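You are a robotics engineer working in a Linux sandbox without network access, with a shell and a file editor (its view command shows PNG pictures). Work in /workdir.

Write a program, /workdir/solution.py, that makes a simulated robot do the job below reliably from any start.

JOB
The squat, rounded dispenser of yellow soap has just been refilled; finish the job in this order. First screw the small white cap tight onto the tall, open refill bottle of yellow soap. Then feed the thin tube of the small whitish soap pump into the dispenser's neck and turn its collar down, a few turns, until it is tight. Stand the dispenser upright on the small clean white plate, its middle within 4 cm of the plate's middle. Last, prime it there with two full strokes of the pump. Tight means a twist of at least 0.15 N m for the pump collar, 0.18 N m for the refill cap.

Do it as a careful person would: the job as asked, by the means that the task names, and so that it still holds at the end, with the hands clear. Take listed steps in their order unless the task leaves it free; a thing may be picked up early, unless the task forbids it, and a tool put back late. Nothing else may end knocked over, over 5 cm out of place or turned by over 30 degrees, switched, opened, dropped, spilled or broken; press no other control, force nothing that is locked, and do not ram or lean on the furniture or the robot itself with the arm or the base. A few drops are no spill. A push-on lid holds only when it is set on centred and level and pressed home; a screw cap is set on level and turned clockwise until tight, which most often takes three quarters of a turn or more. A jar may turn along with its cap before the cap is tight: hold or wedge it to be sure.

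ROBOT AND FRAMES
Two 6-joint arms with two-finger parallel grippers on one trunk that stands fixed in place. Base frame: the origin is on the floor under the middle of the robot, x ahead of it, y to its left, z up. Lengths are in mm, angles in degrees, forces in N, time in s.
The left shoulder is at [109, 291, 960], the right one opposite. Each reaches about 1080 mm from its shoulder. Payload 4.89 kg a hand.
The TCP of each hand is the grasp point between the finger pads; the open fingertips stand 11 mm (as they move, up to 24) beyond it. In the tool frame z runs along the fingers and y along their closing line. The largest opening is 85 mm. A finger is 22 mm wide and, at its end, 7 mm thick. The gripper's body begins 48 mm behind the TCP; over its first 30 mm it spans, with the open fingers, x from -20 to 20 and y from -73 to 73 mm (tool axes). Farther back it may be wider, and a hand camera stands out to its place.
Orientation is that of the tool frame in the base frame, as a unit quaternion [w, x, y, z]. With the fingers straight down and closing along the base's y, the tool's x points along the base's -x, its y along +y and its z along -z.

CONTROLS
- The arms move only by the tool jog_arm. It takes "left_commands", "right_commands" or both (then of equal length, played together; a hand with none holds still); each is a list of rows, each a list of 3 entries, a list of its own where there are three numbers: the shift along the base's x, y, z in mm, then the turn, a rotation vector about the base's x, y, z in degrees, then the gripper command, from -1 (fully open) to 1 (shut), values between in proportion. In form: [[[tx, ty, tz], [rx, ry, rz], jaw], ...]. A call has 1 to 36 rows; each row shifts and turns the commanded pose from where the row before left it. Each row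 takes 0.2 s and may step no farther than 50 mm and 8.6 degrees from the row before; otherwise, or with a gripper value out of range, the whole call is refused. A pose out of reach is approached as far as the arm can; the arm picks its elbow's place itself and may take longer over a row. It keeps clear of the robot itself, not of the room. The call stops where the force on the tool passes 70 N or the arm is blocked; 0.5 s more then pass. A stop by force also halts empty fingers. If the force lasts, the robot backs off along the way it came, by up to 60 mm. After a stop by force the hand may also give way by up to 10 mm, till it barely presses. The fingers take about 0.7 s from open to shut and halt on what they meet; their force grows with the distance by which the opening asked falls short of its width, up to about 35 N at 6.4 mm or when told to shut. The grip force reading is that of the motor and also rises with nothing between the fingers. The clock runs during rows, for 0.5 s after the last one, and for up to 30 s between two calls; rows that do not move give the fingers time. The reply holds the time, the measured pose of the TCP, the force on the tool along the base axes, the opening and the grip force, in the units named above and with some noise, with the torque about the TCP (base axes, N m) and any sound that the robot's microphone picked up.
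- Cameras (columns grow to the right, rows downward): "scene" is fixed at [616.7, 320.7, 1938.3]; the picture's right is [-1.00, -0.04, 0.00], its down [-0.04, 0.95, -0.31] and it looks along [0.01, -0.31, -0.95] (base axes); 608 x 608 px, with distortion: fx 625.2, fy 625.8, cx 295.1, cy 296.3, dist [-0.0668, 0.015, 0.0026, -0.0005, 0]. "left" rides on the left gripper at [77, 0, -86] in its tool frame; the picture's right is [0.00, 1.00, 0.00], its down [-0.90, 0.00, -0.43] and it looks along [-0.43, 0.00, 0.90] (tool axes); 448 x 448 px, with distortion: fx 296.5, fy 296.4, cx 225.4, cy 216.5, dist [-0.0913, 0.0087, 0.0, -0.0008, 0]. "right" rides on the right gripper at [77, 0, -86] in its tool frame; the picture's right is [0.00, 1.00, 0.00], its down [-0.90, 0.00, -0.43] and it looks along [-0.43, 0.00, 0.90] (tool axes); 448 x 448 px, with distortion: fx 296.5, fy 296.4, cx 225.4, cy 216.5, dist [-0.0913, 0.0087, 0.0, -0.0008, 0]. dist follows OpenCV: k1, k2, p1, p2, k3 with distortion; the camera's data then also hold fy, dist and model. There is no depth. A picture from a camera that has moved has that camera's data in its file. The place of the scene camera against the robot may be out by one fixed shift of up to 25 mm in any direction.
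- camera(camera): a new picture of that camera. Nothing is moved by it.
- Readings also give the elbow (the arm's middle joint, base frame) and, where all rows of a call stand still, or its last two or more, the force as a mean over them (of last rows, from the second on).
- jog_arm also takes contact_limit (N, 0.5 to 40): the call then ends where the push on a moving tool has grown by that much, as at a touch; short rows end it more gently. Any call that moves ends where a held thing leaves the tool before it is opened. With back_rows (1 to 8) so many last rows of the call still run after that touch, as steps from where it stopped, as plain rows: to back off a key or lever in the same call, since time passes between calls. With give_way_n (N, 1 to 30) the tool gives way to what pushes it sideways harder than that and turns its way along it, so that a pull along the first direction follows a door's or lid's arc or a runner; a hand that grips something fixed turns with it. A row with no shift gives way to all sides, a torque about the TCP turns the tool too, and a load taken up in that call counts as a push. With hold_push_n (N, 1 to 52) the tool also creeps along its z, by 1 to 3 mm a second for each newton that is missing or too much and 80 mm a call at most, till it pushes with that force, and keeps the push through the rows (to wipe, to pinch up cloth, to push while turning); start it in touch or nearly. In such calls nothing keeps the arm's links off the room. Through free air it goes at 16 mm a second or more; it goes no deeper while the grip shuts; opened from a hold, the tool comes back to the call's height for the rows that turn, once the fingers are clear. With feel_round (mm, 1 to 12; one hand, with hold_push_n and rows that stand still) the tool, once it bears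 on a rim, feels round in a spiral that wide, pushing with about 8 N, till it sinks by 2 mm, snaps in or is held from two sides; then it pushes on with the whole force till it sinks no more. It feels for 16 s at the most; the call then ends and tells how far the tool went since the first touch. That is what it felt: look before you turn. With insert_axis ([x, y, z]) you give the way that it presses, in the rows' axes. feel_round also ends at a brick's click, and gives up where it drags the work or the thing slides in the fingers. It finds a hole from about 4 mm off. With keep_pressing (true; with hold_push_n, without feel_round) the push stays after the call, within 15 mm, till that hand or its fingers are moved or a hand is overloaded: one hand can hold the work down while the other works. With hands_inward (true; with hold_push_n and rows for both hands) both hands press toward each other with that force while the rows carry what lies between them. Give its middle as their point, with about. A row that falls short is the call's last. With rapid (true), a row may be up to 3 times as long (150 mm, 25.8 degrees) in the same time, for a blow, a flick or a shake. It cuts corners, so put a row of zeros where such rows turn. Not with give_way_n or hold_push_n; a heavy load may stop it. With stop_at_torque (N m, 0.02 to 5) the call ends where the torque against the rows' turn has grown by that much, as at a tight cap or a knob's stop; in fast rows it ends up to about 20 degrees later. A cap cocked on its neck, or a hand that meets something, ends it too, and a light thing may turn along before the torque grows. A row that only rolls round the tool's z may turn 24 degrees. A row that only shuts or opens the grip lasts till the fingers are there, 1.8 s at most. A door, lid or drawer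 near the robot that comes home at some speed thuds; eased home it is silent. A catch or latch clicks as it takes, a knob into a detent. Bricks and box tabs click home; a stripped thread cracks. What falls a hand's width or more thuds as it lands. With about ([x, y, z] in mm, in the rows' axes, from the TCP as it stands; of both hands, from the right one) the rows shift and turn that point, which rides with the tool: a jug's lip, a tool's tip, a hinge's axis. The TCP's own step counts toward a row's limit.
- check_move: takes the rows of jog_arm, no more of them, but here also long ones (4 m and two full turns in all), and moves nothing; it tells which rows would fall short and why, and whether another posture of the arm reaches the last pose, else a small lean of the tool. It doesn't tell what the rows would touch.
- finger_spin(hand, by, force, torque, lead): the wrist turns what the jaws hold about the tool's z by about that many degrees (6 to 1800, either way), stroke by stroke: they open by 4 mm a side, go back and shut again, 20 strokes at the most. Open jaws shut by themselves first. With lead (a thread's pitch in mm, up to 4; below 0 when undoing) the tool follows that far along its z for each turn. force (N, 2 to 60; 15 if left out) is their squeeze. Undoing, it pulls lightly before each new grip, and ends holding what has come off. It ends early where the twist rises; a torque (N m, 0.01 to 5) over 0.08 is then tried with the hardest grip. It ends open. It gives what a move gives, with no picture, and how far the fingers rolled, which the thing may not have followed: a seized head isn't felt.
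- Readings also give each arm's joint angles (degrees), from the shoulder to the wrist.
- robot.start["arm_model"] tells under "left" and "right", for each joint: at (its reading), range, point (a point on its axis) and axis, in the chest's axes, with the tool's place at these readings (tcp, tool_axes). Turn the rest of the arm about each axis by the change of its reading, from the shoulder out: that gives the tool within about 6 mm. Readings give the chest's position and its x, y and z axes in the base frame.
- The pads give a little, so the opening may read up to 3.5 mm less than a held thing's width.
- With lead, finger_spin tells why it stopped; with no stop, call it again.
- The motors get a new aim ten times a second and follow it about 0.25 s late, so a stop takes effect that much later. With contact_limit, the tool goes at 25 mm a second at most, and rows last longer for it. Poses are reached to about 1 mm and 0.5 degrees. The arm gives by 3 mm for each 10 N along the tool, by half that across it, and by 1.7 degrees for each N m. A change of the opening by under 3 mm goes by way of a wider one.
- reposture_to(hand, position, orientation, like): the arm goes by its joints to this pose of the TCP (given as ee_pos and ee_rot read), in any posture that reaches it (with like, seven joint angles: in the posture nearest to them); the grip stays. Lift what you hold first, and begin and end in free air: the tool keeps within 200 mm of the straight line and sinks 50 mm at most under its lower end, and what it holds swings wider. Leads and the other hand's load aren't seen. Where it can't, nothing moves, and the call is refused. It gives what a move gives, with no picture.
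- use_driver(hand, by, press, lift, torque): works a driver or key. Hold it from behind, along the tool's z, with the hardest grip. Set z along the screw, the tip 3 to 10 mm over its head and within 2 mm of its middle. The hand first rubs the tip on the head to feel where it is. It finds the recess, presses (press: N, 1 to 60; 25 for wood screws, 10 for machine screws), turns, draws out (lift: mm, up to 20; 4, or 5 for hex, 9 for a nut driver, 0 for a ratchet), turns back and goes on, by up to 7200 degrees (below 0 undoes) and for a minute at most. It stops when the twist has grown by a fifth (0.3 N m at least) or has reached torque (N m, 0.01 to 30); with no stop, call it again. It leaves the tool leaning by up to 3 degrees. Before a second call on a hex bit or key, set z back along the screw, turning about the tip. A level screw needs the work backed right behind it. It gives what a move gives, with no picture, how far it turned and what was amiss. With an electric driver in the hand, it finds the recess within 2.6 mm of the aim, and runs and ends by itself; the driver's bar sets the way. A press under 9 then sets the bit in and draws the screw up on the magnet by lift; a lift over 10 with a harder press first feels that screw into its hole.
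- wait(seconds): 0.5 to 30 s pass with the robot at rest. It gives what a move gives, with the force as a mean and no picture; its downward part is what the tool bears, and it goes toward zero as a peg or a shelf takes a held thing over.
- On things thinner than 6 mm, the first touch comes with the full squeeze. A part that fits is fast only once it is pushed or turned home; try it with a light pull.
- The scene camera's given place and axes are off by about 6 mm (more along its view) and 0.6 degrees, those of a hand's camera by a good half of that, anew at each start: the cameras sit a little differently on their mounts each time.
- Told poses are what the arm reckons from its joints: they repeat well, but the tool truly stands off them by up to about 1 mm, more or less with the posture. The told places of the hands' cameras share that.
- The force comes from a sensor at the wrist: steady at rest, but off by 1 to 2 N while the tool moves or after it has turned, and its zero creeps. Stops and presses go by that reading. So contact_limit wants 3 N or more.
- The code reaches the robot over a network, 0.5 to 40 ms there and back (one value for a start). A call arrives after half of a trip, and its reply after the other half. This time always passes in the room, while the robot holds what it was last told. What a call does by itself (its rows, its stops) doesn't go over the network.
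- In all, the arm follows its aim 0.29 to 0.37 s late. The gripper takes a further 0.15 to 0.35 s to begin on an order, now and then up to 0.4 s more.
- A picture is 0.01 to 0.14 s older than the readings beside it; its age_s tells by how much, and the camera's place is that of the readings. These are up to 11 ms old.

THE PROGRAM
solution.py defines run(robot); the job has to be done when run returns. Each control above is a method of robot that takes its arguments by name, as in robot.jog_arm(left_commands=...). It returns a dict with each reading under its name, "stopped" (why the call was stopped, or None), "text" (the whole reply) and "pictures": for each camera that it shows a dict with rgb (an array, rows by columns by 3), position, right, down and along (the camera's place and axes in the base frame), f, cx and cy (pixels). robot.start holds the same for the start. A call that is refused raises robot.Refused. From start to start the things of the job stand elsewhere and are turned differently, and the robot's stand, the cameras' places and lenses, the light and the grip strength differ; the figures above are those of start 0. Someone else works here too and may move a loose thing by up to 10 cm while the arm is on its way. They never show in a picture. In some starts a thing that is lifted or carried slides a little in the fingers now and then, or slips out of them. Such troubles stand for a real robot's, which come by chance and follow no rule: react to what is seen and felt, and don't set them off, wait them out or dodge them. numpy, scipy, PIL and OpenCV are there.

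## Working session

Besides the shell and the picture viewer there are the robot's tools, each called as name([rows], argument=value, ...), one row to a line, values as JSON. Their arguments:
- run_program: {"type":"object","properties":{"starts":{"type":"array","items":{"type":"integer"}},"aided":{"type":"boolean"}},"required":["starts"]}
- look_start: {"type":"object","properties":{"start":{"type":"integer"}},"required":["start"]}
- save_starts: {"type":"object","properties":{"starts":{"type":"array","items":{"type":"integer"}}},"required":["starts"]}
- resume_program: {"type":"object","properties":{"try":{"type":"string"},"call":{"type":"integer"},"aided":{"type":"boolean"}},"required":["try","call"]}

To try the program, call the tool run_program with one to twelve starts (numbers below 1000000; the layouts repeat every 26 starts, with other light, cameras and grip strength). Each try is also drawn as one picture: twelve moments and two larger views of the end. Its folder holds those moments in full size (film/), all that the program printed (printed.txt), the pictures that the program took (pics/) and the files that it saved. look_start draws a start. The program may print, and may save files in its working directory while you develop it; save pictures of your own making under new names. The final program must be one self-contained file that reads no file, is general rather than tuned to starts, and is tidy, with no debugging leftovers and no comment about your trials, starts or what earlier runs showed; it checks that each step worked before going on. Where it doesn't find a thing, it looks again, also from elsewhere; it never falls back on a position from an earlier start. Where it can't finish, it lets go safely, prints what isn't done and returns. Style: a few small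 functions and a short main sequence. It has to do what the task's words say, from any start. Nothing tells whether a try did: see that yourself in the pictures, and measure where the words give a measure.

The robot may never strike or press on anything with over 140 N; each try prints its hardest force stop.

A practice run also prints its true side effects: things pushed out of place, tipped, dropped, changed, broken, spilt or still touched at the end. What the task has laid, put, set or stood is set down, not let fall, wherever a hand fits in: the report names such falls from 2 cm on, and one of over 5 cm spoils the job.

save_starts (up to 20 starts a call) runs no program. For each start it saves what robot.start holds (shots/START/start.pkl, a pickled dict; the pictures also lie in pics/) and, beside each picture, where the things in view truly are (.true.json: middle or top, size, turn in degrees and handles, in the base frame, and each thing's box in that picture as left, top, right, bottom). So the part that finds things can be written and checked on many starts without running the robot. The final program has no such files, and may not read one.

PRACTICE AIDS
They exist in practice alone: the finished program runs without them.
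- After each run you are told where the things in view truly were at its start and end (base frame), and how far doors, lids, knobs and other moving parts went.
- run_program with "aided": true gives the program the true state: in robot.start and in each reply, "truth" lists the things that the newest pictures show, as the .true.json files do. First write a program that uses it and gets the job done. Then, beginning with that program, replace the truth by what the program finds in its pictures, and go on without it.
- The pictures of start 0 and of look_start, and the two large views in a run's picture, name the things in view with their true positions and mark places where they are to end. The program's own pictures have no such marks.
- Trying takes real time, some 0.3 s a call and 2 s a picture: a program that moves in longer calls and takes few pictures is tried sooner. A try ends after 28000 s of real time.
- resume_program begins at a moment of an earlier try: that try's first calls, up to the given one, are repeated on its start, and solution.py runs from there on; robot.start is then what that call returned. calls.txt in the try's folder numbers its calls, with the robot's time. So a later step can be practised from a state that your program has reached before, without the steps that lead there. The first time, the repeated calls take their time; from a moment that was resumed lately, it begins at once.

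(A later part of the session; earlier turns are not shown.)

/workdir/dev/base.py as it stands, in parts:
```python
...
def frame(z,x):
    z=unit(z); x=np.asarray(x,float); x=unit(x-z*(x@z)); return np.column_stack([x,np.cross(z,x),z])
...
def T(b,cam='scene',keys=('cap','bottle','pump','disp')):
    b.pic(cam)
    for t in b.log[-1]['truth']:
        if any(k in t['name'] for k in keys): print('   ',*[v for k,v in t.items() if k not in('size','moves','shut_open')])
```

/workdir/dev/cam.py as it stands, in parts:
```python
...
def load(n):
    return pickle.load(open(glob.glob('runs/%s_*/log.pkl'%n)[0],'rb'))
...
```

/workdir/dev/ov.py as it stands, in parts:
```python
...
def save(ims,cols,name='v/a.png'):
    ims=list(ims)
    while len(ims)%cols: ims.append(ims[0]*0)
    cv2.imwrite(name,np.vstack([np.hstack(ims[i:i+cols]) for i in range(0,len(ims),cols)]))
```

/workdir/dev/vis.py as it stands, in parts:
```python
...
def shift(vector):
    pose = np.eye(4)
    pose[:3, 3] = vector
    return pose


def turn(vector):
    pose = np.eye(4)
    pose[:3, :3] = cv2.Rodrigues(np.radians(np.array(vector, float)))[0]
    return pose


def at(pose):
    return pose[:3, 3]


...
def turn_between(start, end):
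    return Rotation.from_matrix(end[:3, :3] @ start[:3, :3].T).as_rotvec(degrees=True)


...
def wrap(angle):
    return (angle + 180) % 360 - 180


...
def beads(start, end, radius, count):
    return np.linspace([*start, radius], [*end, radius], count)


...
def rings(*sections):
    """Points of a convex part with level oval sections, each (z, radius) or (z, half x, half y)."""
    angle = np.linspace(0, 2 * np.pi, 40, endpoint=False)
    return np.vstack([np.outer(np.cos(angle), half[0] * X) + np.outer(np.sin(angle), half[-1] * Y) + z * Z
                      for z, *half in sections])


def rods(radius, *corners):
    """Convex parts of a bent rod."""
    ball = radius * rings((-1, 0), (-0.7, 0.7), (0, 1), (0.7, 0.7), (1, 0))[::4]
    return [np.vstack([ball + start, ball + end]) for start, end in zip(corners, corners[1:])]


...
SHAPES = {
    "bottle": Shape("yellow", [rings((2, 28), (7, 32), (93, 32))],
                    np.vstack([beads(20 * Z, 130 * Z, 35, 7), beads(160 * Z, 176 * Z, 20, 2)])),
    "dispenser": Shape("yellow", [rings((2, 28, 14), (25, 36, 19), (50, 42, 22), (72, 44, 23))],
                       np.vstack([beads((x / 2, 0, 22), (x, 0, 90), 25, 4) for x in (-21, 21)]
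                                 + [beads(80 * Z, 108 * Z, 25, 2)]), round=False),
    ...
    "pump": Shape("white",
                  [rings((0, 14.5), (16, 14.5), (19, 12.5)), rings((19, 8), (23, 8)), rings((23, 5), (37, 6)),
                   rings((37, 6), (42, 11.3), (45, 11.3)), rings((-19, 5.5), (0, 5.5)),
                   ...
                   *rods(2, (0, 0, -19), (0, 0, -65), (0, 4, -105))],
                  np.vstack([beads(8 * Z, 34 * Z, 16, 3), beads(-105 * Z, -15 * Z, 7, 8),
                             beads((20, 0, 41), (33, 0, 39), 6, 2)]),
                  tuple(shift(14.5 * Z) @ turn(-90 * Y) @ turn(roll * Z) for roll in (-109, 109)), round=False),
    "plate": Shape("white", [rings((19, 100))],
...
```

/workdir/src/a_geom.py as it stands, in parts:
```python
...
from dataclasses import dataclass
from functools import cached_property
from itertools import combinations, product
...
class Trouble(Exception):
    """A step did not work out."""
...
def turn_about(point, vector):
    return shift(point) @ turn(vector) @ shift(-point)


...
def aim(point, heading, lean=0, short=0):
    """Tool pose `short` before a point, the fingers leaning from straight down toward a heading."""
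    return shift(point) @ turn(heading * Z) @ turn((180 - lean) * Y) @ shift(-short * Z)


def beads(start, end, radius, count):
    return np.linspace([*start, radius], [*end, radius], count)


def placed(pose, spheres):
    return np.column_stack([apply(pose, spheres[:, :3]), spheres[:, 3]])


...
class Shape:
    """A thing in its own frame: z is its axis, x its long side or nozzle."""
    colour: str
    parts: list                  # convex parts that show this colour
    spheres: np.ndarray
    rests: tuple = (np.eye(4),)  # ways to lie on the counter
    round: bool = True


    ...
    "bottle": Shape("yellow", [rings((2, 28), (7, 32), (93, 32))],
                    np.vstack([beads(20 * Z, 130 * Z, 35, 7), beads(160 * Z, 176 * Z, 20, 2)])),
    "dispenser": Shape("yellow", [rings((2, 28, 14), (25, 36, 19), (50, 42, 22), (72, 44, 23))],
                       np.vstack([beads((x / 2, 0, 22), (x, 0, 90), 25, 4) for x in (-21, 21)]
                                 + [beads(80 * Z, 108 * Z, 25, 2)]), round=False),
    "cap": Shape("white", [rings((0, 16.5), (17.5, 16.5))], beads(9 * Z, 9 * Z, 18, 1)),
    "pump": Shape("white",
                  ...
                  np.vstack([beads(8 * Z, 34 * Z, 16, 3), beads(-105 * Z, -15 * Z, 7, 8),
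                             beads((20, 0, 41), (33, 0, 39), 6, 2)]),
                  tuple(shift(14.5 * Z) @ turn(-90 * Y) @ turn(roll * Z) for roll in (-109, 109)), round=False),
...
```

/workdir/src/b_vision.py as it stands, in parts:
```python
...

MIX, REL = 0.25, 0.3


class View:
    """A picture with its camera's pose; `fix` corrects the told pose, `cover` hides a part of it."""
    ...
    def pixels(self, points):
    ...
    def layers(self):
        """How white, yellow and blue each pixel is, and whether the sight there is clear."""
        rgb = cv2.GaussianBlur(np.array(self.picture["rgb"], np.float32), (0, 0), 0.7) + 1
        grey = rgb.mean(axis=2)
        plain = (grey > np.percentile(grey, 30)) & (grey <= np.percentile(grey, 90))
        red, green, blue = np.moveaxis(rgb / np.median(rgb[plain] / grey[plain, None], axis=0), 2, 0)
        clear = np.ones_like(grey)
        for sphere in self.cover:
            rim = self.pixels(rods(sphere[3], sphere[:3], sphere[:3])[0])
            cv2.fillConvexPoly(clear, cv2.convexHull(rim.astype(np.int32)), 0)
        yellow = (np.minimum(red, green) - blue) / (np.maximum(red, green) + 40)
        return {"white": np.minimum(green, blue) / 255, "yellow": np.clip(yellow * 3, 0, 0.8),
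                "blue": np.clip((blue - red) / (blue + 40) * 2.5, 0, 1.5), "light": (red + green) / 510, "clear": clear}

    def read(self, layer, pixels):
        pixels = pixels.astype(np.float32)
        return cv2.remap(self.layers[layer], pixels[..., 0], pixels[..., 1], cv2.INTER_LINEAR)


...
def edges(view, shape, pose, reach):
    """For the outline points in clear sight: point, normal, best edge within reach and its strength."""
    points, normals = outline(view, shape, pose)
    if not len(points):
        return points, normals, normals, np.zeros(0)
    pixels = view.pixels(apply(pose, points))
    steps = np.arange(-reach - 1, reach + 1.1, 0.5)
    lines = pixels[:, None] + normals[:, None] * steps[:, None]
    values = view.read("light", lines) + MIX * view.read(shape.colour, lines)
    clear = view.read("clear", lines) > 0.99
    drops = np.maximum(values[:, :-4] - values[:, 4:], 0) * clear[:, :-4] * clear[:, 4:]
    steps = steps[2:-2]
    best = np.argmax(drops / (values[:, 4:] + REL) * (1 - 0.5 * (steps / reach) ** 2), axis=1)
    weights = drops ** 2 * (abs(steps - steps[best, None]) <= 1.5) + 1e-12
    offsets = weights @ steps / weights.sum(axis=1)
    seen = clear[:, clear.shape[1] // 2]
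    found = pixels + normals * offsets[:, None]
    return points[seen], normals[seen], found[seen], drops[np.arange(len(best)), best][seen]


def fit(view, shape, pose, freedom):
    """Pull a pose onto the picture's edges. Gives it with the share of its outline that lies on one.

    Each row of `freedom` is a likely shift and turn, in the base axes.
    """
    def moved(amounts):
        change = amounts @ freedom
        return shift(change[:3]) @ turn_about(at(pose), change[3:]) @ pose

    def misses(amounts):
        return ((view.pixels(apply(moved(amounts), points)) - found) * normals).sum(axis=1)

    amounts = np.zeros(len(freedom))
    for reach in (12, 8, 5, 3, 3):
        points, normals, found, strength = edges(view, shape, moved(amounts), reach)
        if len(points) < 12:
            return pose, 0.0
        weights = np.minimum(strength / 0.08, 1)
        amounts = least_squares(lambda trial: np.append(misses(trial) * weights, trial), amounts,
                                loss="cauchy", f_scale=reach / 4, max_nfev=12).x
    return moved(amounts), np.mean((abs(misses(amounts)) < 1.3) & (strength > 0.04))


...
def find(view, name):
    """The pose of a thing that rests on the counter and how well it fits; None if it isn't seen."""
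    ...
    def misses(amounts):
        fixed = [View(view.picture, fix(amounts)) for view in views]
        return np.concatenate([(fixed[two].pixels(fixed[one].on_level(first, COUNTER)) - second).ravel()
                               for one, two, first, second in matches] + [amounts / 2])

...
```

```bash
cd /workdir; python3 - <<'E'
s=open('src/a_geom.py').read()
s=s.replace("rings((2, 28), (7, 32), (93, 32))","rings((0, 31), (6, 33.5), (90, 33.5))")
s=s.replace("rings((2, 28, 14), (25, 36, 19), (50, 42, 22), (72, 44, 23))","rings((1, 26.5, 15.5), (25, 34.5, 19.5), (50, 40, 23), (71, 44, 24.5))")
a=s.index('                  [rings((0, 14.5), (16, 14.5)'); b=s.index('                  np.vstack([beads(8 * Z, 34 * Z')
s=s[:a]+'''                  [rings((0, 14.2), (16, 14.2), (19, 12.4), (23, 8)), rings((23, 5.9), (36, 5.9)),
                   rings((36, 5.9), (40, 11), (44, 11)), rings((-20, 5.5), (0, 5.5)),
                   *rods(3, (10, 0, 39.5), (26, 0, 38.5), (36, 0, 34.5)),
                   *rods(2, (0, 0, -20), (0, 0, -62), (1.7, 3.5, -107))],
'''+s[b:]
s=s.replace("shift(14.5 * Z) @ turn(-90 * Y) @ turn(roll * Z) for roll in (-109, 109)","shift(14 * Z) @ turn(-90 * Y) @ turn(roll * Z) for roll in (-107, 107)")
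open('src/a_geom.py','w').write(s)
E
cat src/a_geom.py src/b_vision.py > dev/vis.py
cat > dev/t9.py <<'E'
import sys; sys.path.insert(0,'dev')
import pickle, vis, ov, cam, json, time
from vis import *
def truth(n):
    t={x['name']:x for x in json.load(open(f'/workdir/shots/{n}/pics/000_scene.true.json'))['things']}
    g=lambda k,f='centre':np.array([*t[k][f][:2],900.]) if f!='handles' else np.array([*t[k][f][0][:2],900.])
    h=g('soap pump','handles'); c=h+[33,-606,0]
    return {'bottle':shift(g('soap refill bottle')),'dispenser':shift(g('soap dispenser'))@turn(t['soap dispenser']['yaw']*Z),'plate':shift(g('side plate','top')),
      'pump':shift(h+[44,.8,0])@turn(1*Z)@SHAPES['pump'].rests[0],'cap':shift(c),'funnel':shift(c+[225,135,0])}
if __name__=='__main__':
  for n in range(40):
    s=pickle.load(open(f'shots/{n}/start.pkl','rb')); v=View(s['pictures']['scene']); T=truth(n); out=[];t=time.time()
    for k in SHAPES:
        p,q=find(v,k)
        out.append('%s '%k[:3]+('      -        ' if p is None else '%4d,%4d%s q%2d'%(*(at(p)-at(T[k]))[:2],'' if SHAPES[k].round else '/%3d'%(wrap(2*turn_between(T[k],p)[2])/2 if k!='pump' else norm(turn_between(T[k],p))),q*99)))
    print('%2d'%n,' |'.join(out),'%.1f'%(time.time()-t))
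E
python3 dev/t9.py
```

```text
 0 bot    2, -22 q93 |dis    2, -15/  3 q66 |cap    6, -29 q99 |pum    0, -14/  0 q98 |pla  150,-721 q46 |fun   11, -12 q60 0.9
 1 bot   19, -33 q59 |dis   22, -14/  3 q68 |cap   25, -24 q99 |pum   22, -10/  0 q97 |pla   31, -16 q48 |fun   31,  -8 q55 0.7
 2 bot   30,  24 q71 |dis   21,  26/  0 q92 |cap   25,  26 q99 |pum   17,  29/  1 q99 |pla   22,  30 q99 |fun   25,  40 q76 1.2
 3 bot  -19,   6 q99 |dis  -22,   9/ -2 q99 |cap  -21,   7 q99 |pum  -22,  11/  0 q99 |pla  -20,   8 q99 |fun  -21,  19 q70 1.0
 4 bot   -4, -23 q92 |dis   -1, -16/ -4 q71 |cap   -3, -22 q99 |pum   -2, -11/  0 q99 |pla    2, -16 q61 |fun    2,  -7 q57 0.9
 5 bot    7,  15 q51 |dis   10,  12/  0 q99 |cap    7,   9 q99 |pum   12,  18/  0 q94 |pla   12,  10 q60 |fun   10,  21 q57 0.9
 6 bot  -12, -12 q99 |dis  -10,  -8/  2 q86 |cap  -11, -12 q99 |pum  -11,  -9/  0 q99 |pla  -10,  -9 q99 |fun   -8,   0 q56 1.0
 7 bot   10, -17 q76 |dis   11,  -7/  4 q62 |cap   11, -22 q99 |pum    9,  -4/  0 q96 |pla   20, -10 q40 |fun   19,  -6 q51 0.9
 8 bot    9,   2 q99 |dis   12,  -3/  2 q68 |cap   12,  -2 q99 |pum   11,   4/  0 q99 |pla   16,   1 q85 |fun   16,  10 q59 0.9
 9 bot    7, -27 q79 |dis    6, -16/  2 q68 |cap   11, -31 q99 |pum    7, -13/  0 q98 |pla -422, 239 q46 |fun   18, -12 q53 0.8
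10 bot  -10,  -3 q87 |dis  -10,   0/  4 q70 |cap   -9,  -3 q99 |pum  -13,   0/  0 q99 |pla   -9,  -1 q99 |fun   -7,   9 q68 0.7
11 bot    7,   0 q95 |dis    8,   1/  0 q99 |cap    5,   0 q99 |pum   12,   2/  0 q99 |pla   10,  -1 q99 |fun    9,   7 q80 0.6
12 bot  -11,   1 q68 |dis  -15,   8/  3 q67 |cap   -8, -15 q79 |pum  -19,  15/  1 q95 |pla  234,-708 q46 |fun   -4,  18 q58 0.9
13 bot  -22,   4 q94 |dis  -19,  13/ -3 q76 |cap  -20,   4 q99 |pum  -19,  17/  0 q97 |pla  -16,  13 q52 |fun  -14,  18 q62 0.9
14 bot  -11, -18 q90 |dis   -9,  -6/ -4 q71 |cap  -10, -15 q99 |pum   -6,  -6/  0 q99 |pla   -4, -10 q65 |fun   -5,  -2 q58 0.8
15 bot   -6, -14 q68 |dis   -3,  -9/ -1 q90 |cap   -4, -16 q99 |pum   -3,  -2/  0 q99 |pla    4,  -8 q46 |fun    2,  -1 q43 0.9
16 bot   -5, -37 q48 |dis   -6, -20/  0 q88 |cap   -4, -27 q89 |pum   -7, -18/  0 q99 |pla   -1, -21 q66 |fun    0, -11 q56 0.9
17 bot    3, -12 q88 |dis    2,  -8/ -3 q80 |cap    2, -12 q99 |pum    1,  -7/  0 q99 |pla    4, -10 q71 |fun    4,   1 q56 0.8
18 bot  -13,  -5 q86 |dis  -14,  -2/  0 q88 |cap  -14,  -5 q99 |pum  -16,  -3/  0 q97 |pla  -15,  -2 q99 |fun  -12,   7 q71 0.8
19 bot  -11,   5 q62 |dis  -12,  10/  1 q91 |cap   -8,   4 q99 |pum  -14,  20/  0 q94 |pla   43, 246 q48 |fun   -3,  22 q49 1.4
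20 bot  -19,  -7 q52 |dis  -17,   5/ -1 q99 |cap  -16,   1 q99 |pum  -16,   8/  0 q97 |pla  -14,   5 q95 |fun  -12,  13 q63 0.7
21 bot   10,   4 q73 |dis   14,  10/  0 q97 |cap   12,   9 q99 |pum   14,  11/  0 q99 |pla   15,   9 q99 |fun   15,  19 q63 1.1
22 bot  -16,   1 q53 |dis  -14,   2/  1 q99 |cap  -16,  -3 q99 |pum  -14,   3/  0 q99 |pla  -10,   0 q75 |fun  -12,   9 q52 0.7
23 bot   -5,   6 q59 |dis   -8,  11/  2 q72 |cap   -9,   7 q99 |pum  -12,  14/  0 q99 |pla   -8,  11 q92 |fun   -7,  22 q55 0.7
24 bot    7,  14 q62 |dis    4,  19/  2 q88 |cap    6,  16 q99 |pum    3,  20/  0 q99 |pla    7,  19 q98 |fun    8,  29 q61 0.8
25 bot   31, -14 q82 |dis   30,  -3/  0 q79 |cap   31, -16 q99 |pum   30,  -3/  0 q98 |pla   38,  -7 q51 |fun   38,  -1 q52 0.8
26 bot   -2,   0 q99 |dis   -4,   3/  0 q69 |cap    3,  -3 q99 |pum   -5,   6/  1 q99 |pla    1,   2 q56 |fun    6,  12 q62 0.9
27 bot    4,   8 q99 |dis    8,  10/  0 q97 |cap    4,   5 q99 |pum   11,  11/  0 q99 |pla   10,   6 q99 |fun    9,  16 q59 1.0
28 bot  -17,  10 q63 |dis  -15,  13/  2 q89 |cap  -15,  10 q99 |pum  -16,  15/  0 q99 |pla  -13,  13 q99 |fun  -12,  24 q57 1.1
29 bot    5,  -6 q87 |dis    2,  -2/ -2 q89 |cap    9,  -6 q99 |pum    1,   1/  0 q99 |pla    7,   0 q99 |fun    9,   9 q57 0.9
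30 bot    8, -15 q93 |dis    9,  -6/ -1 q64 |cap   10, -14 q99 |pum    6,  -3/  0 q99 |pla   12,  -6 q67 |fun   14,   1 q66 0.9
31 bot   -2,   2 q48 |dis    0,  16/  3 q67 |cap    3,  13 q86 |pum   -4,  20/  0 q99 |pla    1,  19 q83 |fun    5,  29 q59 1.0
32 bot    5,  15 q54 |dis    9,  24/  2 q89 |cap    9,  13 q99 |pum    7,  27/  0 q94 |pla   15,  19 q53 |fun   15,  28 q48 1.1
33 bot   21,  -6 q84 |dis   21,  -3/ -1 q72 |cap   22,  -6 q99 |pum   18,  -3/  0 q99 |pla   23,  -4 q74 |fun   25,   5 q66 0.7
34 bot    4,  -3 q88 |dis    3,  -4/ -1 q97 |cap    2,  -6 q99 |pum    3,  -2/  0 q99 |pla    5,  -3 q83 |fun    5,   6 q47 0.9
35 bot  -14,  -2 q94 |dis  -16,   1/ -4 q75 |cap  -12,  -3 q99 |pum  -16,   2/  0 q96 |pla  -12,   0 q87 |fun  -10,  11 q51 0.8
36 bot   -8,   3 q86 |dis   -4,   9/  3 q66 |cap  -10,   1 q99 |pum   -8,  10/  0 q98 |pla   -3,   5 q56 |fun   -5,  13 q54 0.8
37 bot  -24,  -1 q92 |dis  -23,   0/ -1 q99 |cap  -23,  -3 q99 |pum  -24,   5/  0 q98 |pla  -19,   1 q64 |fun  -18,   9 q61 0.9
38 bot   10,   3 q85 |dis   11,   9/  2 q78 |cap   11,   1 q69 |pum   13,  12/  0 q98 |pla   17,   6 q47 |fun   17,  15 q50 0.7
39 bot    0, -23 q86 |dis   -1, -11/ -3 q63 |cap    2, -24 q95 |pum    2,  -9/  0 q98 |pla    4, -13 q46 |fun   10,  -8 q62 0.9
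```

```bash
cd /workdir; ls runs/006_start1/pics/*.png runs/004_start1/pics/*.png | xargs -n1 basename | tr '\n' ' '; python3 - <<'E'
import sys; sys.path.insert(0,'dev')
import cam,cv2,numpy as np,ov
A=cam.load('004');B=cam.load('006')
ims=[]
for e in [A[7],A[8],A[10],A[11]]+B[2:10]:
    im=np.array(e['pic']['rgb'])[:,:,::-1].copy(); cv2.putText(im,e['cam']+str(e['state'][e['cam']+'_ee_pos']),(3,14),0,.5,(0,255,0),1); ims.append(im)
ov.save(ims,4)
E
```

```text
000_left.png 000_right.png 000_scene.png 004_left.png 006_left.png 010_left.png 014_left.png 016_left.png 018_left.png 021_left.png 070_right.png 072_left.png 076_left.png 078_right.png 081_right.png 083_right.png 109_right.png 145_right.png 155_left.png 158_left.png 162_left.png 164_left.png 167_left.png 168_right.png 171_left.png 172_right.png 174_left.png 175_right.png 177_right.png 179_left.png 180_right.png 
```

View /workdir/v/a.png

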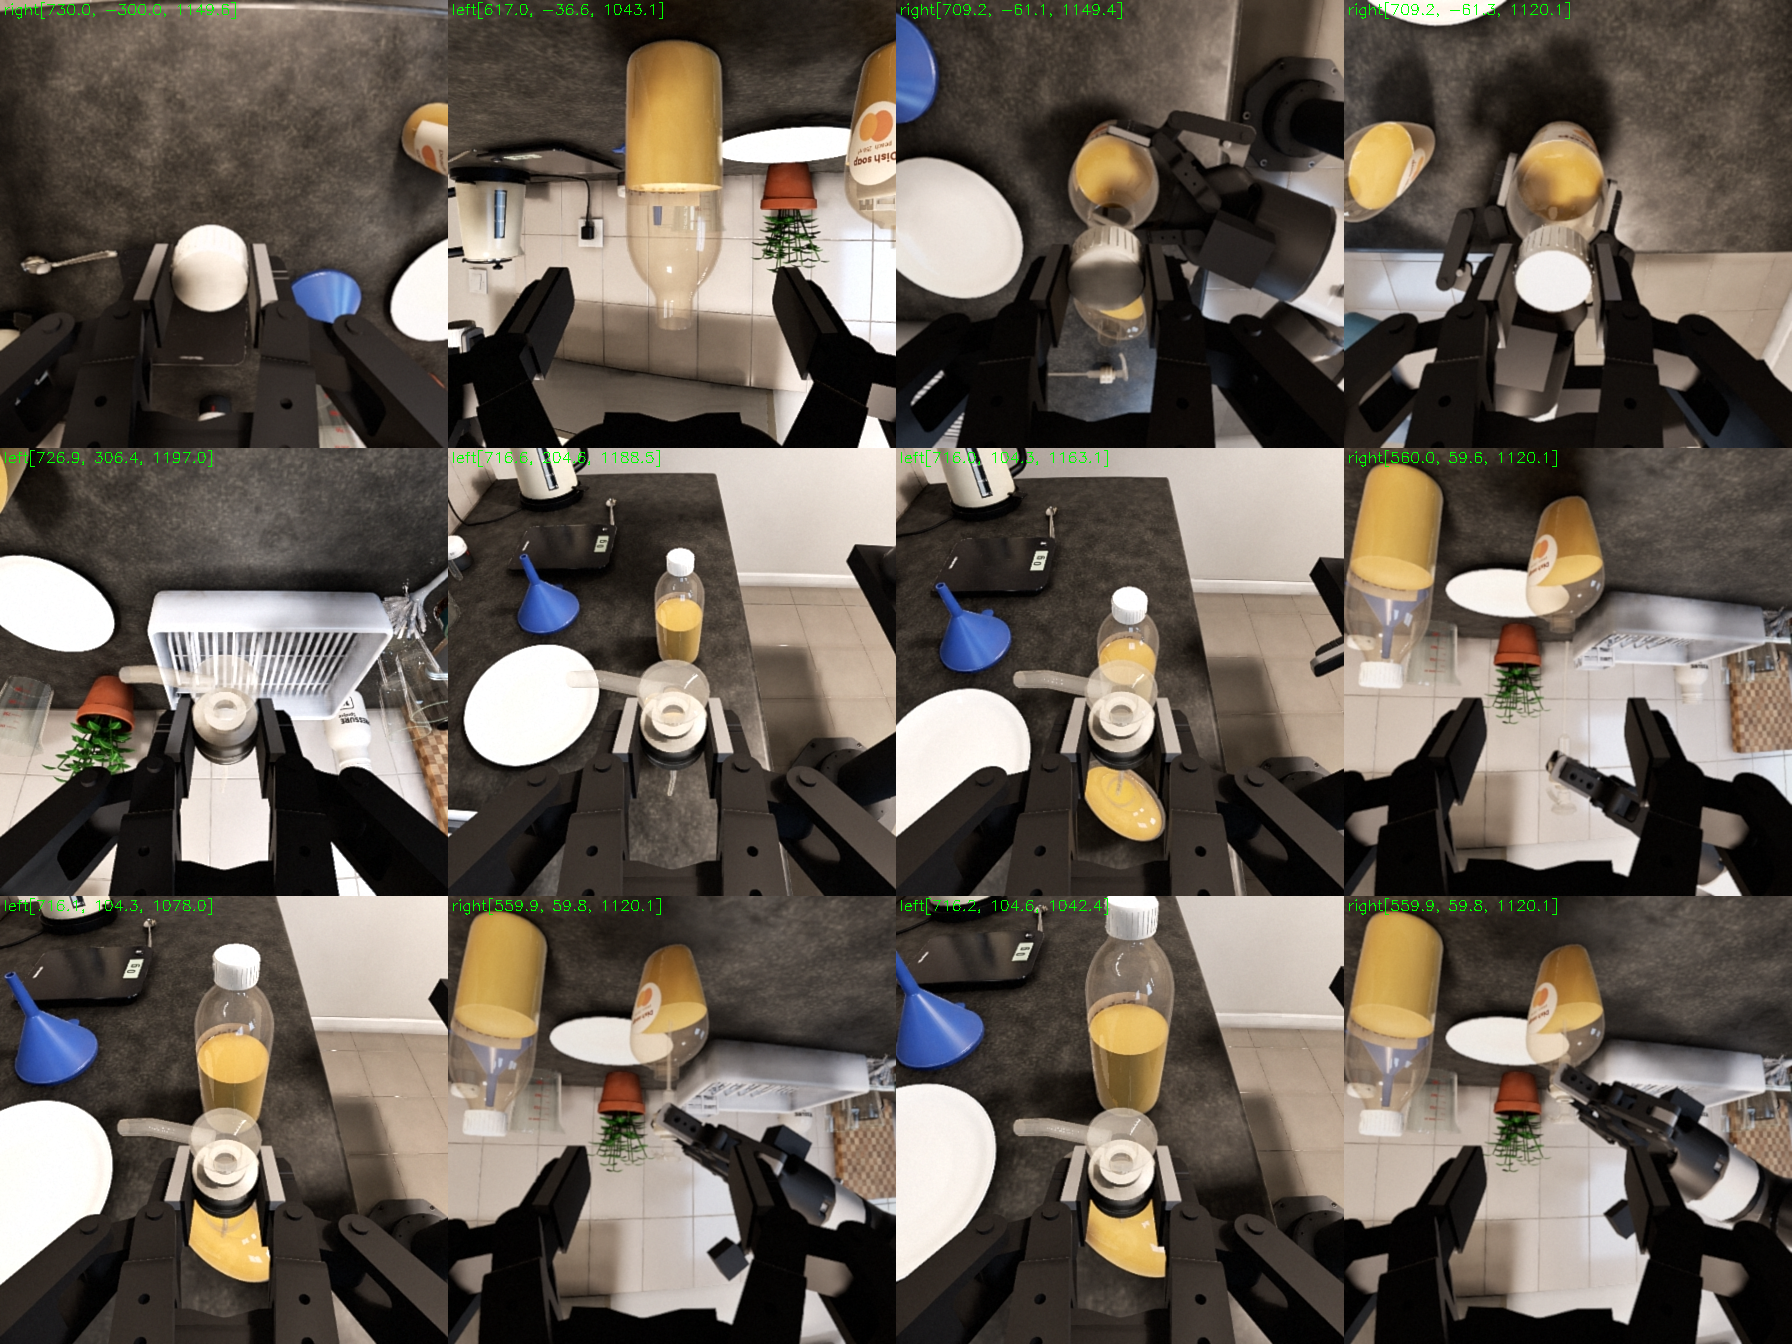

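```bash
cd /workdir; grep -v "^\[\]" runs/005_start1/printed.txt | cut -c1-170 | head -32; echo ....; grep -v "^\[\]" runs/008_start1/printed.txt | grep -v "^    [sp]" | cut -c1-150 | tail -36; echo; head -3 runs/007_start1/printed.txt | cut -c1-900
```

```text
open r 130.3 [708.7, -60.8, 1098.6] F [7.6, 3.1, -2.8] M [-0.05, 1.19, -0.09] w 59.5 0.0 j7 138.2
    soap refill bottle [709.0, -60.0, 993.0] 41.0 0 [900.0, 1086.0]
    refill cap [709.0, -60.0, 1081.0] 151.0 0 [1072.0, 1090.0]
back r 133.9 [709.5, -61.5, 1094.8] F [0.6, 0.1, -0.2] M [0.01, 0.1, -0.02] w 59.5 0.0 j7 -162.0
shut r 135.9 [709.7, -60.5, 1095.2] F [-0.2, 2.8, 1.0] M [0.07, 0.06, -0.02] w 32.6 40.6 j7 -161.9
STOPPED jog_arm stopped in row 27 (right hand): the torque grew by the amount asked; the commanded pose is now the measured one
["right joints allow a turn about the tool's z of: [130.0, -210.0]", 'stopped in row 27 (right hand): the torque grew by the amount asked; the commanded pose is now the m
 r 141.6 [709.6, -60.3, 1093.7] F [3.9, 3.6, -1.6] M [-0.03, 0.69, -0.29] w 32.6 41.2 j7 41.0
    soap refill bottle [710.0, -60.0, 993.0] 41.0 0 [900.0, 1086.0]
    refill cap [710.0, -60.0, 1080.0] -52.0 0 [1071.0, 1089.0]
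 r 143.2 [709.7, -60.2, 1093.7] F [3.9, 1.4, -3.1] M [-0.03, 0.59, 0.22] w 32.6 40.6 j7 44.0
       l 143.2 [705.9, -59.2, 999.8] F [1.2, 0.2, 3.4] M [0.19, 0.48, -0.2] w 66.3 40.0 j7 6.7
["right joints allow a turn about the tool's z of: [130.0, -220.0]"]
 r 144.8 [709.7, -60.3, 1093.6] F [4.0, 1.3, -2.4] M [0.0, 0.62, 0.22] w 32.6 40.8 j7 47.8
       l 144.8 [706.1, -59.2, 999.8] F [1.1, -0.4, 3.4] M [0.22, 0.52, -0.15] w 66.3 40.3 j7 6.6
["right joints allow a turn about the tool's z of: [120.0, -220.0]"]
 r 146.5 [709.6, -60.4, 1093.6] F [4.5, 2.6, -2.4] M [-0.17, 0.73, 0.21] w 32.6 40.9 j7 52.0
       l 146.5 [706.1, -59.2, 999.8] F [1.0, -0.9, 3.5] M [0.23, 0.52, -0.17] w 66.3 40.5 j7 6.6
["right joints allow a turn about the tool's z of: [120.0, -220.0]"]
 r 148.1 [709.9, -60.2, 1093.6] F [3.3, 1.4, -2.7] M [-0.02, 0.6, 0.51] w 32.6 40.5 j7 55.5
       l 148.1 [706.2, -59.1, 999.9] F [1.6, 0.1, 4.1] M [0.24, 0.61, -0.43] w 66.3 40.5 j7 6.4
["right joints allow a turn about the tool's z of: [110.0, -230.0]"]
    soap refill bottle [710.0, -60.0, 993.0] 39.0 0 [900.0, 1086.0]
    refill cap [710.0, -61.0, 1080.0] -66.0 0 [1070.0, 1089.0]
 r 149.7 [709.8, -60.5, 1093.5] F [4.7, 1.1, -2.7] M [-0.13, 0.83, 0.94] w 32.6 40.5 j7 58.9
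       l 149.7 [705.9, -59.1, 999.8] F [0.9, 0.1, 4.0] M [0.22, 0.6, -0.88] w 66.3 40.1 j7 6.0
["right joints allow a turn about the tool's z of: [110.0, -230.0]"]
 r 151.3 [709.8, -61.1, 1093.2] F [6.4, -0.3, -2.5] M [-0.05, 0.78, 0.59] w 32.3 41.3 j7 63.4
       l 151.3 [705.6, -59.2, 999.9] F [-0.6, 1.2, 3.5] M [0.13, 0.47, -0.56] w 66.3 40.3 j7 6.3
["right joints allow a turn about the tool's z of: [110.0, -240.0]"]
 r 152.9 [709.6, -60.7, 1093.4] F [4.9, 1.6, -2.5] M [-0.01, 0.79, 0.49] w 32.0 40.7 j7 67.4
       l 152.9 [706.0, -59.2, 999.9] F [0.7, 0.7, 3.8] M [0.21, 0.5, -0.46] w 66.3 40.6 j7 6.4
....
 r 291.7 [715.8, 92.5, 1053.2] F [2.5, 1.0, 3.9] M [-0.16, 0.76, -0.03] w 27.9 40.7 j7 28.8
      l 291.7 [710.5, 97.2, 980.3] F [1.5, -0.1, 6.7] M [0.77, 0.62, -0.06] w 47.6 40.2 j7 -16.9
back r 296.2 [716.0, 92.3, 1051.0] F [0.3, 1.0, 0.3] M [-0.17, 0.06, -0.01] w 85.3 0.0 j7 -151.3
shut r 298.6 [716.0, 92.4, 1052.0] F [0.1, 1.3, -0.7] M [-0.08, 0.01, -0.02] w 27.9 41.2 j7 -151.1
 r 301.6 [715.8, 92.0, 1051.1] F [1.2, 1.4, 2.4] M [-0.08, 0.19, 0.0] w 27.9 40.2 j7 -61.1
      l 301.6 [710.1, 97.0, 980.3] F [-0.5, -1.7, 7.5] M [0.9, 0.6, -0.06] w 47.6 40.3 j7 -17.1
 r 304.6 [715.8, 92.2, 1050.1] F [3.9, 2.5, 3.2] M [-0.03, 0.55, -0.01] w 27.9 40.7 j7 28.8
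      l 304.6 [710.2, 97.0, 980.3] F [0.2, -0.8, 7.1] M [0.83, 0.63, -0.07] w 47.6 39.9 j7 -17.0
back r 309.0 [716.0, 92.2, 1048.0] F [-0.6, 0.9, 0.3] M [-0.14, -0.1, 0.0] w 85.3 0.1 j7 -151.4
shut r 312.2 [715.9, 92.5, 1050.9] F [-0.3, 1.9, 0.1] M [-0.07, -0.06, 0.01] w 27.9 40.5 j7 -151.2
 r 315.2 [715.5, 92.2, 1049.9] F [0.8, 1.5, 3.0] M [-0.04, 0.19, 0.0] w 27.9 40.7 j7 -61.2
      l 315.2 [710.0, 96.9, 980.3] F [0.4, -1.5, 7.2] M [0.96, 0.62, -0.07] w 47.6 39.5 j7 -17.1
 r 318.2 [715.3, 92.4, 1049.3] F [3.7, 3.5, 3.9] M [-0.1, 0.56, 0.24] w 27.9 41.0 j7 28.4
      l 318.2 [710.0, 96.9, 980.3] F [0.4, -1.7, 7.0] M [1.0, 0.48, -0.3] w 47.6 40.2 j7 -17.6
back r 322.6 [716.0, 92.0, 1046.6] F [-0.1, 0.1, -0.3] M [-0.02, -0.01, 0.0] w 85.3 0.0 j7 -151.5
shut r 325.1 [716.0, 92.1, 1049.6] F [0.0, 1.7, 1.2] M [-0.12, -0.02, 0.02] w 28.6 40.5 j7 -150.8
STOPPED stopped in row 3 (right hand): the torque grew by the amount asked; the com
 r 326.1 [716.5, 91.8, 1049.5] F [2.0, 1.1, 1.0] M [-0.06, -0.1, -0.29] w 28.6 40.7 j7 -145.0
      l 326.1 [709.2, 97.0, 980.5] F [-2.2, -0.6, 6.7] M [0.85, 0.55, 0.19] w 47.6 40.0 j7 -17.2
 r 327.6 [716.3, 92.1, 1049.5] F [1.6, -1.4, 1.4] M [-0.1, -0.04, 0.28] w 28.6 40.5 j7 -142.9
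       l 327.6 [709.1, 97.3, 980.5] F [-1.8, 0.2, 6.9] M [0.82, 0.48, -0.29] w 47.6 40.6 j7 -17.9
["right joints allow a turn about the tool's z of: [310.0, -30.0]"]
 r 329.2 [716.5, 91.9, 1049.5] F [0.7, -0.7, 0.1] M [-0.08, -0.01, 0.28] w 28.6 40.9 j7 -139.9
       l 329.2 [709.2, 97.2, 980.5] F [-1.3, -0.3, 7.2] M [0.86, 0.55, -0.24] w 47.6 40.6 j7 -17.9
["right joints allow a turn about the tool's z of: [310.0, -30.0]"]
 r 330.9 [716.2, 91.7, 1049.6] F [1.1, -2.7, -0.2] M [-0.1, -0.02, 0.87] w 28.6 41.1 j7 -137.9
       l 330.9 [709.0, 97.0, 980.6] F [-1.2, 1.3, 7.5] M [0.81, 0.57, -0.89] w 47.6 40.0 j7 -18.8
["right joints allow a turn about the tool's z of: [310.0, -30.0]"]
 r 332.5 [716.3, 91.7, 1049.5] F [1.5, -1.6, 0.5] M [-0.15, -0.04, 0.82] w 28.6 40.3 j7 -134.8
       l 332.5 [709.0, 97.2, 980.5] F [-1.4, 1.5, 7.1] M [0.74, 0.5, -0.9] w 47.6 40.3 j7 -18.7
["right joints allow a turn about the tool's z of: [300.0, -40.0]"]
 r 334.1 [716.1, 91.9, 1049.5] F [1.5, -1.9, 0.1] M [-0.1, 0.0, 0.76] w 28.6 41.3 j7 -131.6
       l 334.1 [709.1, 97.2, 980.6] F [-1.0, 1.2, 7.4] M [0.74, 0.56, -0.82] w 47.6 40.1 j7 -18.5
["right joints allow a turn about the tool's z of: [300.0, -40.0]"]
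 r 335.7 [716.0, 91.9, 1049.6] F [-0.4, -0.2, -0.1] M [0.03, -0.04, -0.01] w 84.7 0.0 j7 -130.2
       l 335.7 [709.6, 97.0, 980.5] F [0.2, -1.0, 7.1] M [0.9, 0.6, 0.0] w 47.6 40.3 j7 -17.6

["left joints allow a turn about the tool's z of: [260.0, -90.0]", 'the left tool went since the first touch: [-0.4, 0.5, -0.2]']
 l 223.8 [716.1, 104.6, 1039.5] F [1.0, 0.5, 4.5] M [-0.14, -0.08, 0.01] w 27.5 40.7 j7 83.1
    soap dispenser [716.0, 92.0, 966.0] -38.0 0 [900.0, 1031.0]
```

```bash
cd /workdir; cat > src/c_arm.py <<'E'
# ---------------------------------------------------------------- the arms

SHOULDER = np.array([60.0, 420.0, 960.0])  # of the left arm; the right one is its mirror image
JOINT_RANGE = np.array([[-110, -85, 16, -55, 22, -166], [110, 100, 155, 260, 158, 166]])
OPEN = 85.0


@lru_cache
def hand_spheres(opening):
    """The fingers and the rest of the hand, in the tool frame."""
    tip, half = np.interp(opening, (0, 30, 48, 66, OPEN), (24, 23, 21, 17, 11)), opening / 2
    finger = np.vstack([beads((x, half + 4, tip - 5), (x, half + 5, tip - 29), 7, 3) for x in (-5, 5)]
                       + [beads((0, half + 11, tip - 38), (0, min(half + 22, 57), tip - 58), 15, 2), [0, 52, -72, 20]])
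    body = [[0, 0, -74, 27], [80, 0, -99, 27], [48, 0, -108, 22], [-38, 0, -100, 27]]
    return np.vstack([finger, finger * (1, -1, 1, 1)]), np.vstack([body, beads(-118 * Z, -250 * Z, 42, 5)])


def line(start, end, pace=45):
    """Poses along the straight way from one pose to another, a row apart."""
    way, swing = at(end) - at(start), turn_between(start, end)
    count = int(max(norm(way) / pace, norm(swing) / 8)) + 1
    return [shift(way * part) @ turn_about(at(start), swing * part) @ start for part in np.arange(1, count + 1) / count]


def path(poses, pace=45):
    return [pose for start, end in zip(poses, poses[1:]) for pose in line(start, end, pace)]


class Arm:
    """One arm. `load` names what it holds, `hold` is that thing's pose in the tool frame."""

    def __init__(self, robot, readings, side):
        self.robot, self.readings, self.side = robot, readings, side
        self.mirror = np.array([1, 1 if side == "left" else -1, 1])
        self.rest = aim((370, 450, 1200) * self.mirror, 0)
        self.opening, self.load, self.hold, self.camera_fix = OPEN, None, None, np.eye(4)

    def read(self, name):
        return np.array(self.readings[f"{self.side}_{name}"], float)

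    @property
    def pose(self):
        swing = Rotation.from_quat(np.roll(self.read("ee_rot"), -1)).as_rotvec(degrees=True)
        return shift(self.read("ee_pos")) @ turn(swing)

    def posture(self, pose):
        """The joint angles that give a tool pose, and the spheres of the arm's links then."""
        across, _, along = pose[:3, :3].T * self.mirror
        wrist = at(pose) * self.mirror - 242 * along - SHOULDER
        pan = np.arctan2(wrist[1], wrist[0]) + np.arcsin(134 / max(norm(wrist[:2]), 134))
        out, aside, _ = turn(np.degrees(pan) * Z)[:3, :3].T
        dip = np.arctan2(-along @ out, -along[2])
        link = np.cos(dip) * out - np.sin(dip) * Z
        knee = wrist - 100 * link
        bend = np.arccos(np.clip(((knee @ out) ** 2 + knee[2] ** 2 - 425 ** 2 - 392 ** 2) / (2 * 425 * 392), -1, 1))
        lift = np.arctan2(knee @ out, knee[2]) - np.arctan2(392 * np.sin(bend), 425 + 392 * np.cos(bend))
        roll = np.arctan2(np.cross(link, across) @ along, -link @ across)
        elbow = 425 * (np.sin(lift) * out + np.cos(lift) * Z)
        links = np.vstack([beads(elbow, knee + 127 * aside, 50, 8), beads(knee + 150 * aside, knee, 48, 4),
                           beads(knee - 20 * link, wrist, 48, 3), beads(-138 * aside, elbow - 138 * aside, 68, 5)])
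        links[:, :3] = (links[:, :3] + SHOULDER) * self.mirror
        return np.degrees([pan, lift, bend, lift + bend - dip, np.arccos(-along @ aside), roll]), links

    def spheres(self, pose, opening=None):
        hand = hand_spheres(self.opening if opening is None else opening)
        return np.vstack([placed(pose, np.vstack(hand)), self.posture(pose)[1]])

    def easy_heading(self, point):
        """The heading of the downward tool at which the wrist is in the middle of its roll."""
        return self.posture(aim(point, 0))[0][0] * self.mirror[1]

    def jog(self, steps, squeeze=False, **options):
        """Play steps of shift and turn. Tells whether a stop that was asked for ended them."""
        jaw = 1.0 if squeeze or self.load else 1 - 2 * self.opening / OPEN
        rows = [[step[:3], step[3:], jaw] for step in np.array(steps, float).tolist()]
        for first in range(0, len(rows), 36):
            self.readings.update(self.robot.jog_arm(**{f"{self.side}_commands": rows[first:first + 36]}, **options))
            stopped = self.readings["stopped"]
            if stopped and not ("force on the tool changed" in stopped or "torque grew" in stopped):
                raise Trouble(f"the {self.side} arm: {stopped}")
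            if self.load and self.read("width") < self.opening - 8:
                raise Trouble(f"the {self.load} has left the fingers")
            if stopped:
                return True
        return False

    def move(self, *waypoints, pace=45, **options):
        poses = [self.pose] + path([self.pose, *waypoints], pace)
        steps = [[*(at(end) - at(start)), *turn_between(start, end)] for start, end in zip(poses, poses[1:])]
        return self.jog(steps + [np.zeros(6)] * 2, **options)

    def lower(self, depth, limit=4):
        """Go down gently until something is touched. Tells whether it was."""
        return self.move(shift(-depth * Z) @ self.pose, pace=2, contact_limit=limit)

    def roll(self, angle, pace=22, **options):
        count = int(abs(angle) / pace) + 1
        return self.jog([[0, 0, 0, 0, 0, angle / count]] * count, **options)

    def open(self, opening=OPEN):
        self.opening, self.load = opening, None
        self.jog([np.zeros(6)])

    def close(self, name, pose):
        """Grip the thing that is at this pose."""
        self.jog([np.zeros(6)], squeeze=True)
        if abs(self.read("width") - SHAPES[name].width) > 4:
            self.open(self.opening)
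            raise Trouble(f"the fingers did not close on the {name}")
        self.opening, self.load, self.hold = SHAPES[name].width, name, inv(self.pose) @ pose
        self.hold[1, 3] = 0


E
python3 - <<'E'
s=open('src/a_geom.py').read()
s=s.replace("from functools import cached_property","from functools import cached_property, lru_cache")
s=s.replace('''    spheres: np.ndarray
''','''    spheres: np.ndarray
    width: float = 0             # where it is gripped
    top: float = 0
''')
s=s.replace("beads(160 * Z, 176 * Z, 20, 2)])),","beads(160 * Z, 176 * Z, 20, 2)]), 66.5, 186),")
s=s.replace("[beads(80 * Z, 108 * Z, 25, 2)]), round=False)","[beads(80 * Z, 108 * Z, 25, 2)]), 47.5, 131, round=False)")
s=s.replace("beads(9 * Z, 9 * Z, 18, 1)),","beads(9 * Z, 9 * Z, 18, 1), 32.5, 18),")
s=s.replace("beads((20, 0, 41), (33, 0, 39), 6, 2)]),","beads((20, 0, 39), (33, 0, 36), 6, 2)]), 28, 44,")
s=s.replace('''def beads(start, end, radius, count):
    return np.linspace([*start, radius], [*end, radius], count)''','''def beads(start, end, radius, count):
    return np.linspace([*start, radius], [*end, radius], count)''')
open('src/a_geom.py','w').write(s)
s=open('src/b_vision.py').read()
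s=s.replace("MIX, REL = 0.25, 0.3\n\n\n","")
s=s.replace('''    values = view.read("light", lines) + MIX * view.read(shape.colour, lines)
    clear = view.read("clear", lines) > 0.99
    drops = np.maximum(values[:, :-4] - values[:, 4:], 0) * clear[:, :-4] * clear[:, 4:]
''','''    light, colour, clear = view.read("light", lines), view.read(shape.colour, lines), view.read("clear", lines) > 0.99
    drops = sum(np.maximum(values[:, :-4] - values[:, 4:], 0) for values in (light, colour / 3))
    drops *= clear[:, :-4] & clear[:, 4:]
''').replace("(values[:, 4:] + REL)","(light[:, 4:] + 0.4)")
s=s.replace('''    return moved(amounts), np.mean((abs(misses(amounts)) < 1.3) & (strength > 0.04))''','''    tolerance = 0.8 + 0.02 * min(cv2.minAreaRect(found.astype(np.float32))[1])
    return moved(amounts), np.mean((abs(misses(amounts)) < tolerance) & (strength > 0.04))''')
s=s.replace('''        for sphere in self.cover:
            rim = self.pixels(rods(sphere[3], sphere[:3], sphere[:3])[0])
            cv2.fillConvexPoly(clear, cv2.convexHull(rim.astype(np.int32)), 0)
''','''        for *centre, radius in self.cover:
            if (centre - at(self.pose)) @ self.pose[:3, 2] > radius:
                rim = self.pixels(rods(radius + 3, centre, centre)[0])
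                cv2.fillConvexPoly(clear, cv2.convexHull(rim.astype(np.int32)), 0)
''')
open('src/b_vision.py','w').write(s)
E
grep -h "STOPPED\|stopped in" runs/*/printed.txt | cut -c1-260 | sort | uniq -c | sort -rn | head; tail -5 runs/010_start1/calls.txt | cut -c1-300
```

```text
      5 STOPPED stopped in row 7 (left hand): the force on the tool changed by as much as w
      1 stopped in row 9 (right hand): the force on the tool changed by as much as was asked; the commanded pose now lies on the row's line, as far along as the tool got
      1 ["right joints allow a turn about the tool's z of: [130.0, -210.0]", 'stopped in row 27 (right hand): the torque grew by the amount asked; the commanded pose is now the measured one']
      1 STOPPED stopped in row 8 (left hand): the force on the tool changed by as much as w
      1 STOPPED stopped in row 6 (left hand): the force on the tool changed by as much as w
      1 STOPPED stopped in row 3 (right hand): the torque grew by the amount asked; the com
      1 STOPPED stopped in row 15 (left hand): the force on the tool changed by as much as 
      1 STOPPED stopped in row 13 (left hand): the force on the tool changed by as much as 
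      1 STOPPED jog_arm stopped in row 9 (right hand): the force on the tool changed by as much as was asked; the commanded pose now lies on the row's line, as far along as the tool got
      1 STOPPED jog_arm stopped in row 27 (right hand): the torque grew by the amount asked; the commanded pose is now the measured one
275 395.4 s jog_arm
276 396.9 s jog_arm
277 399.9 s jog_arm
278 400.9 s jog_arm
279 400.9 s camera
```

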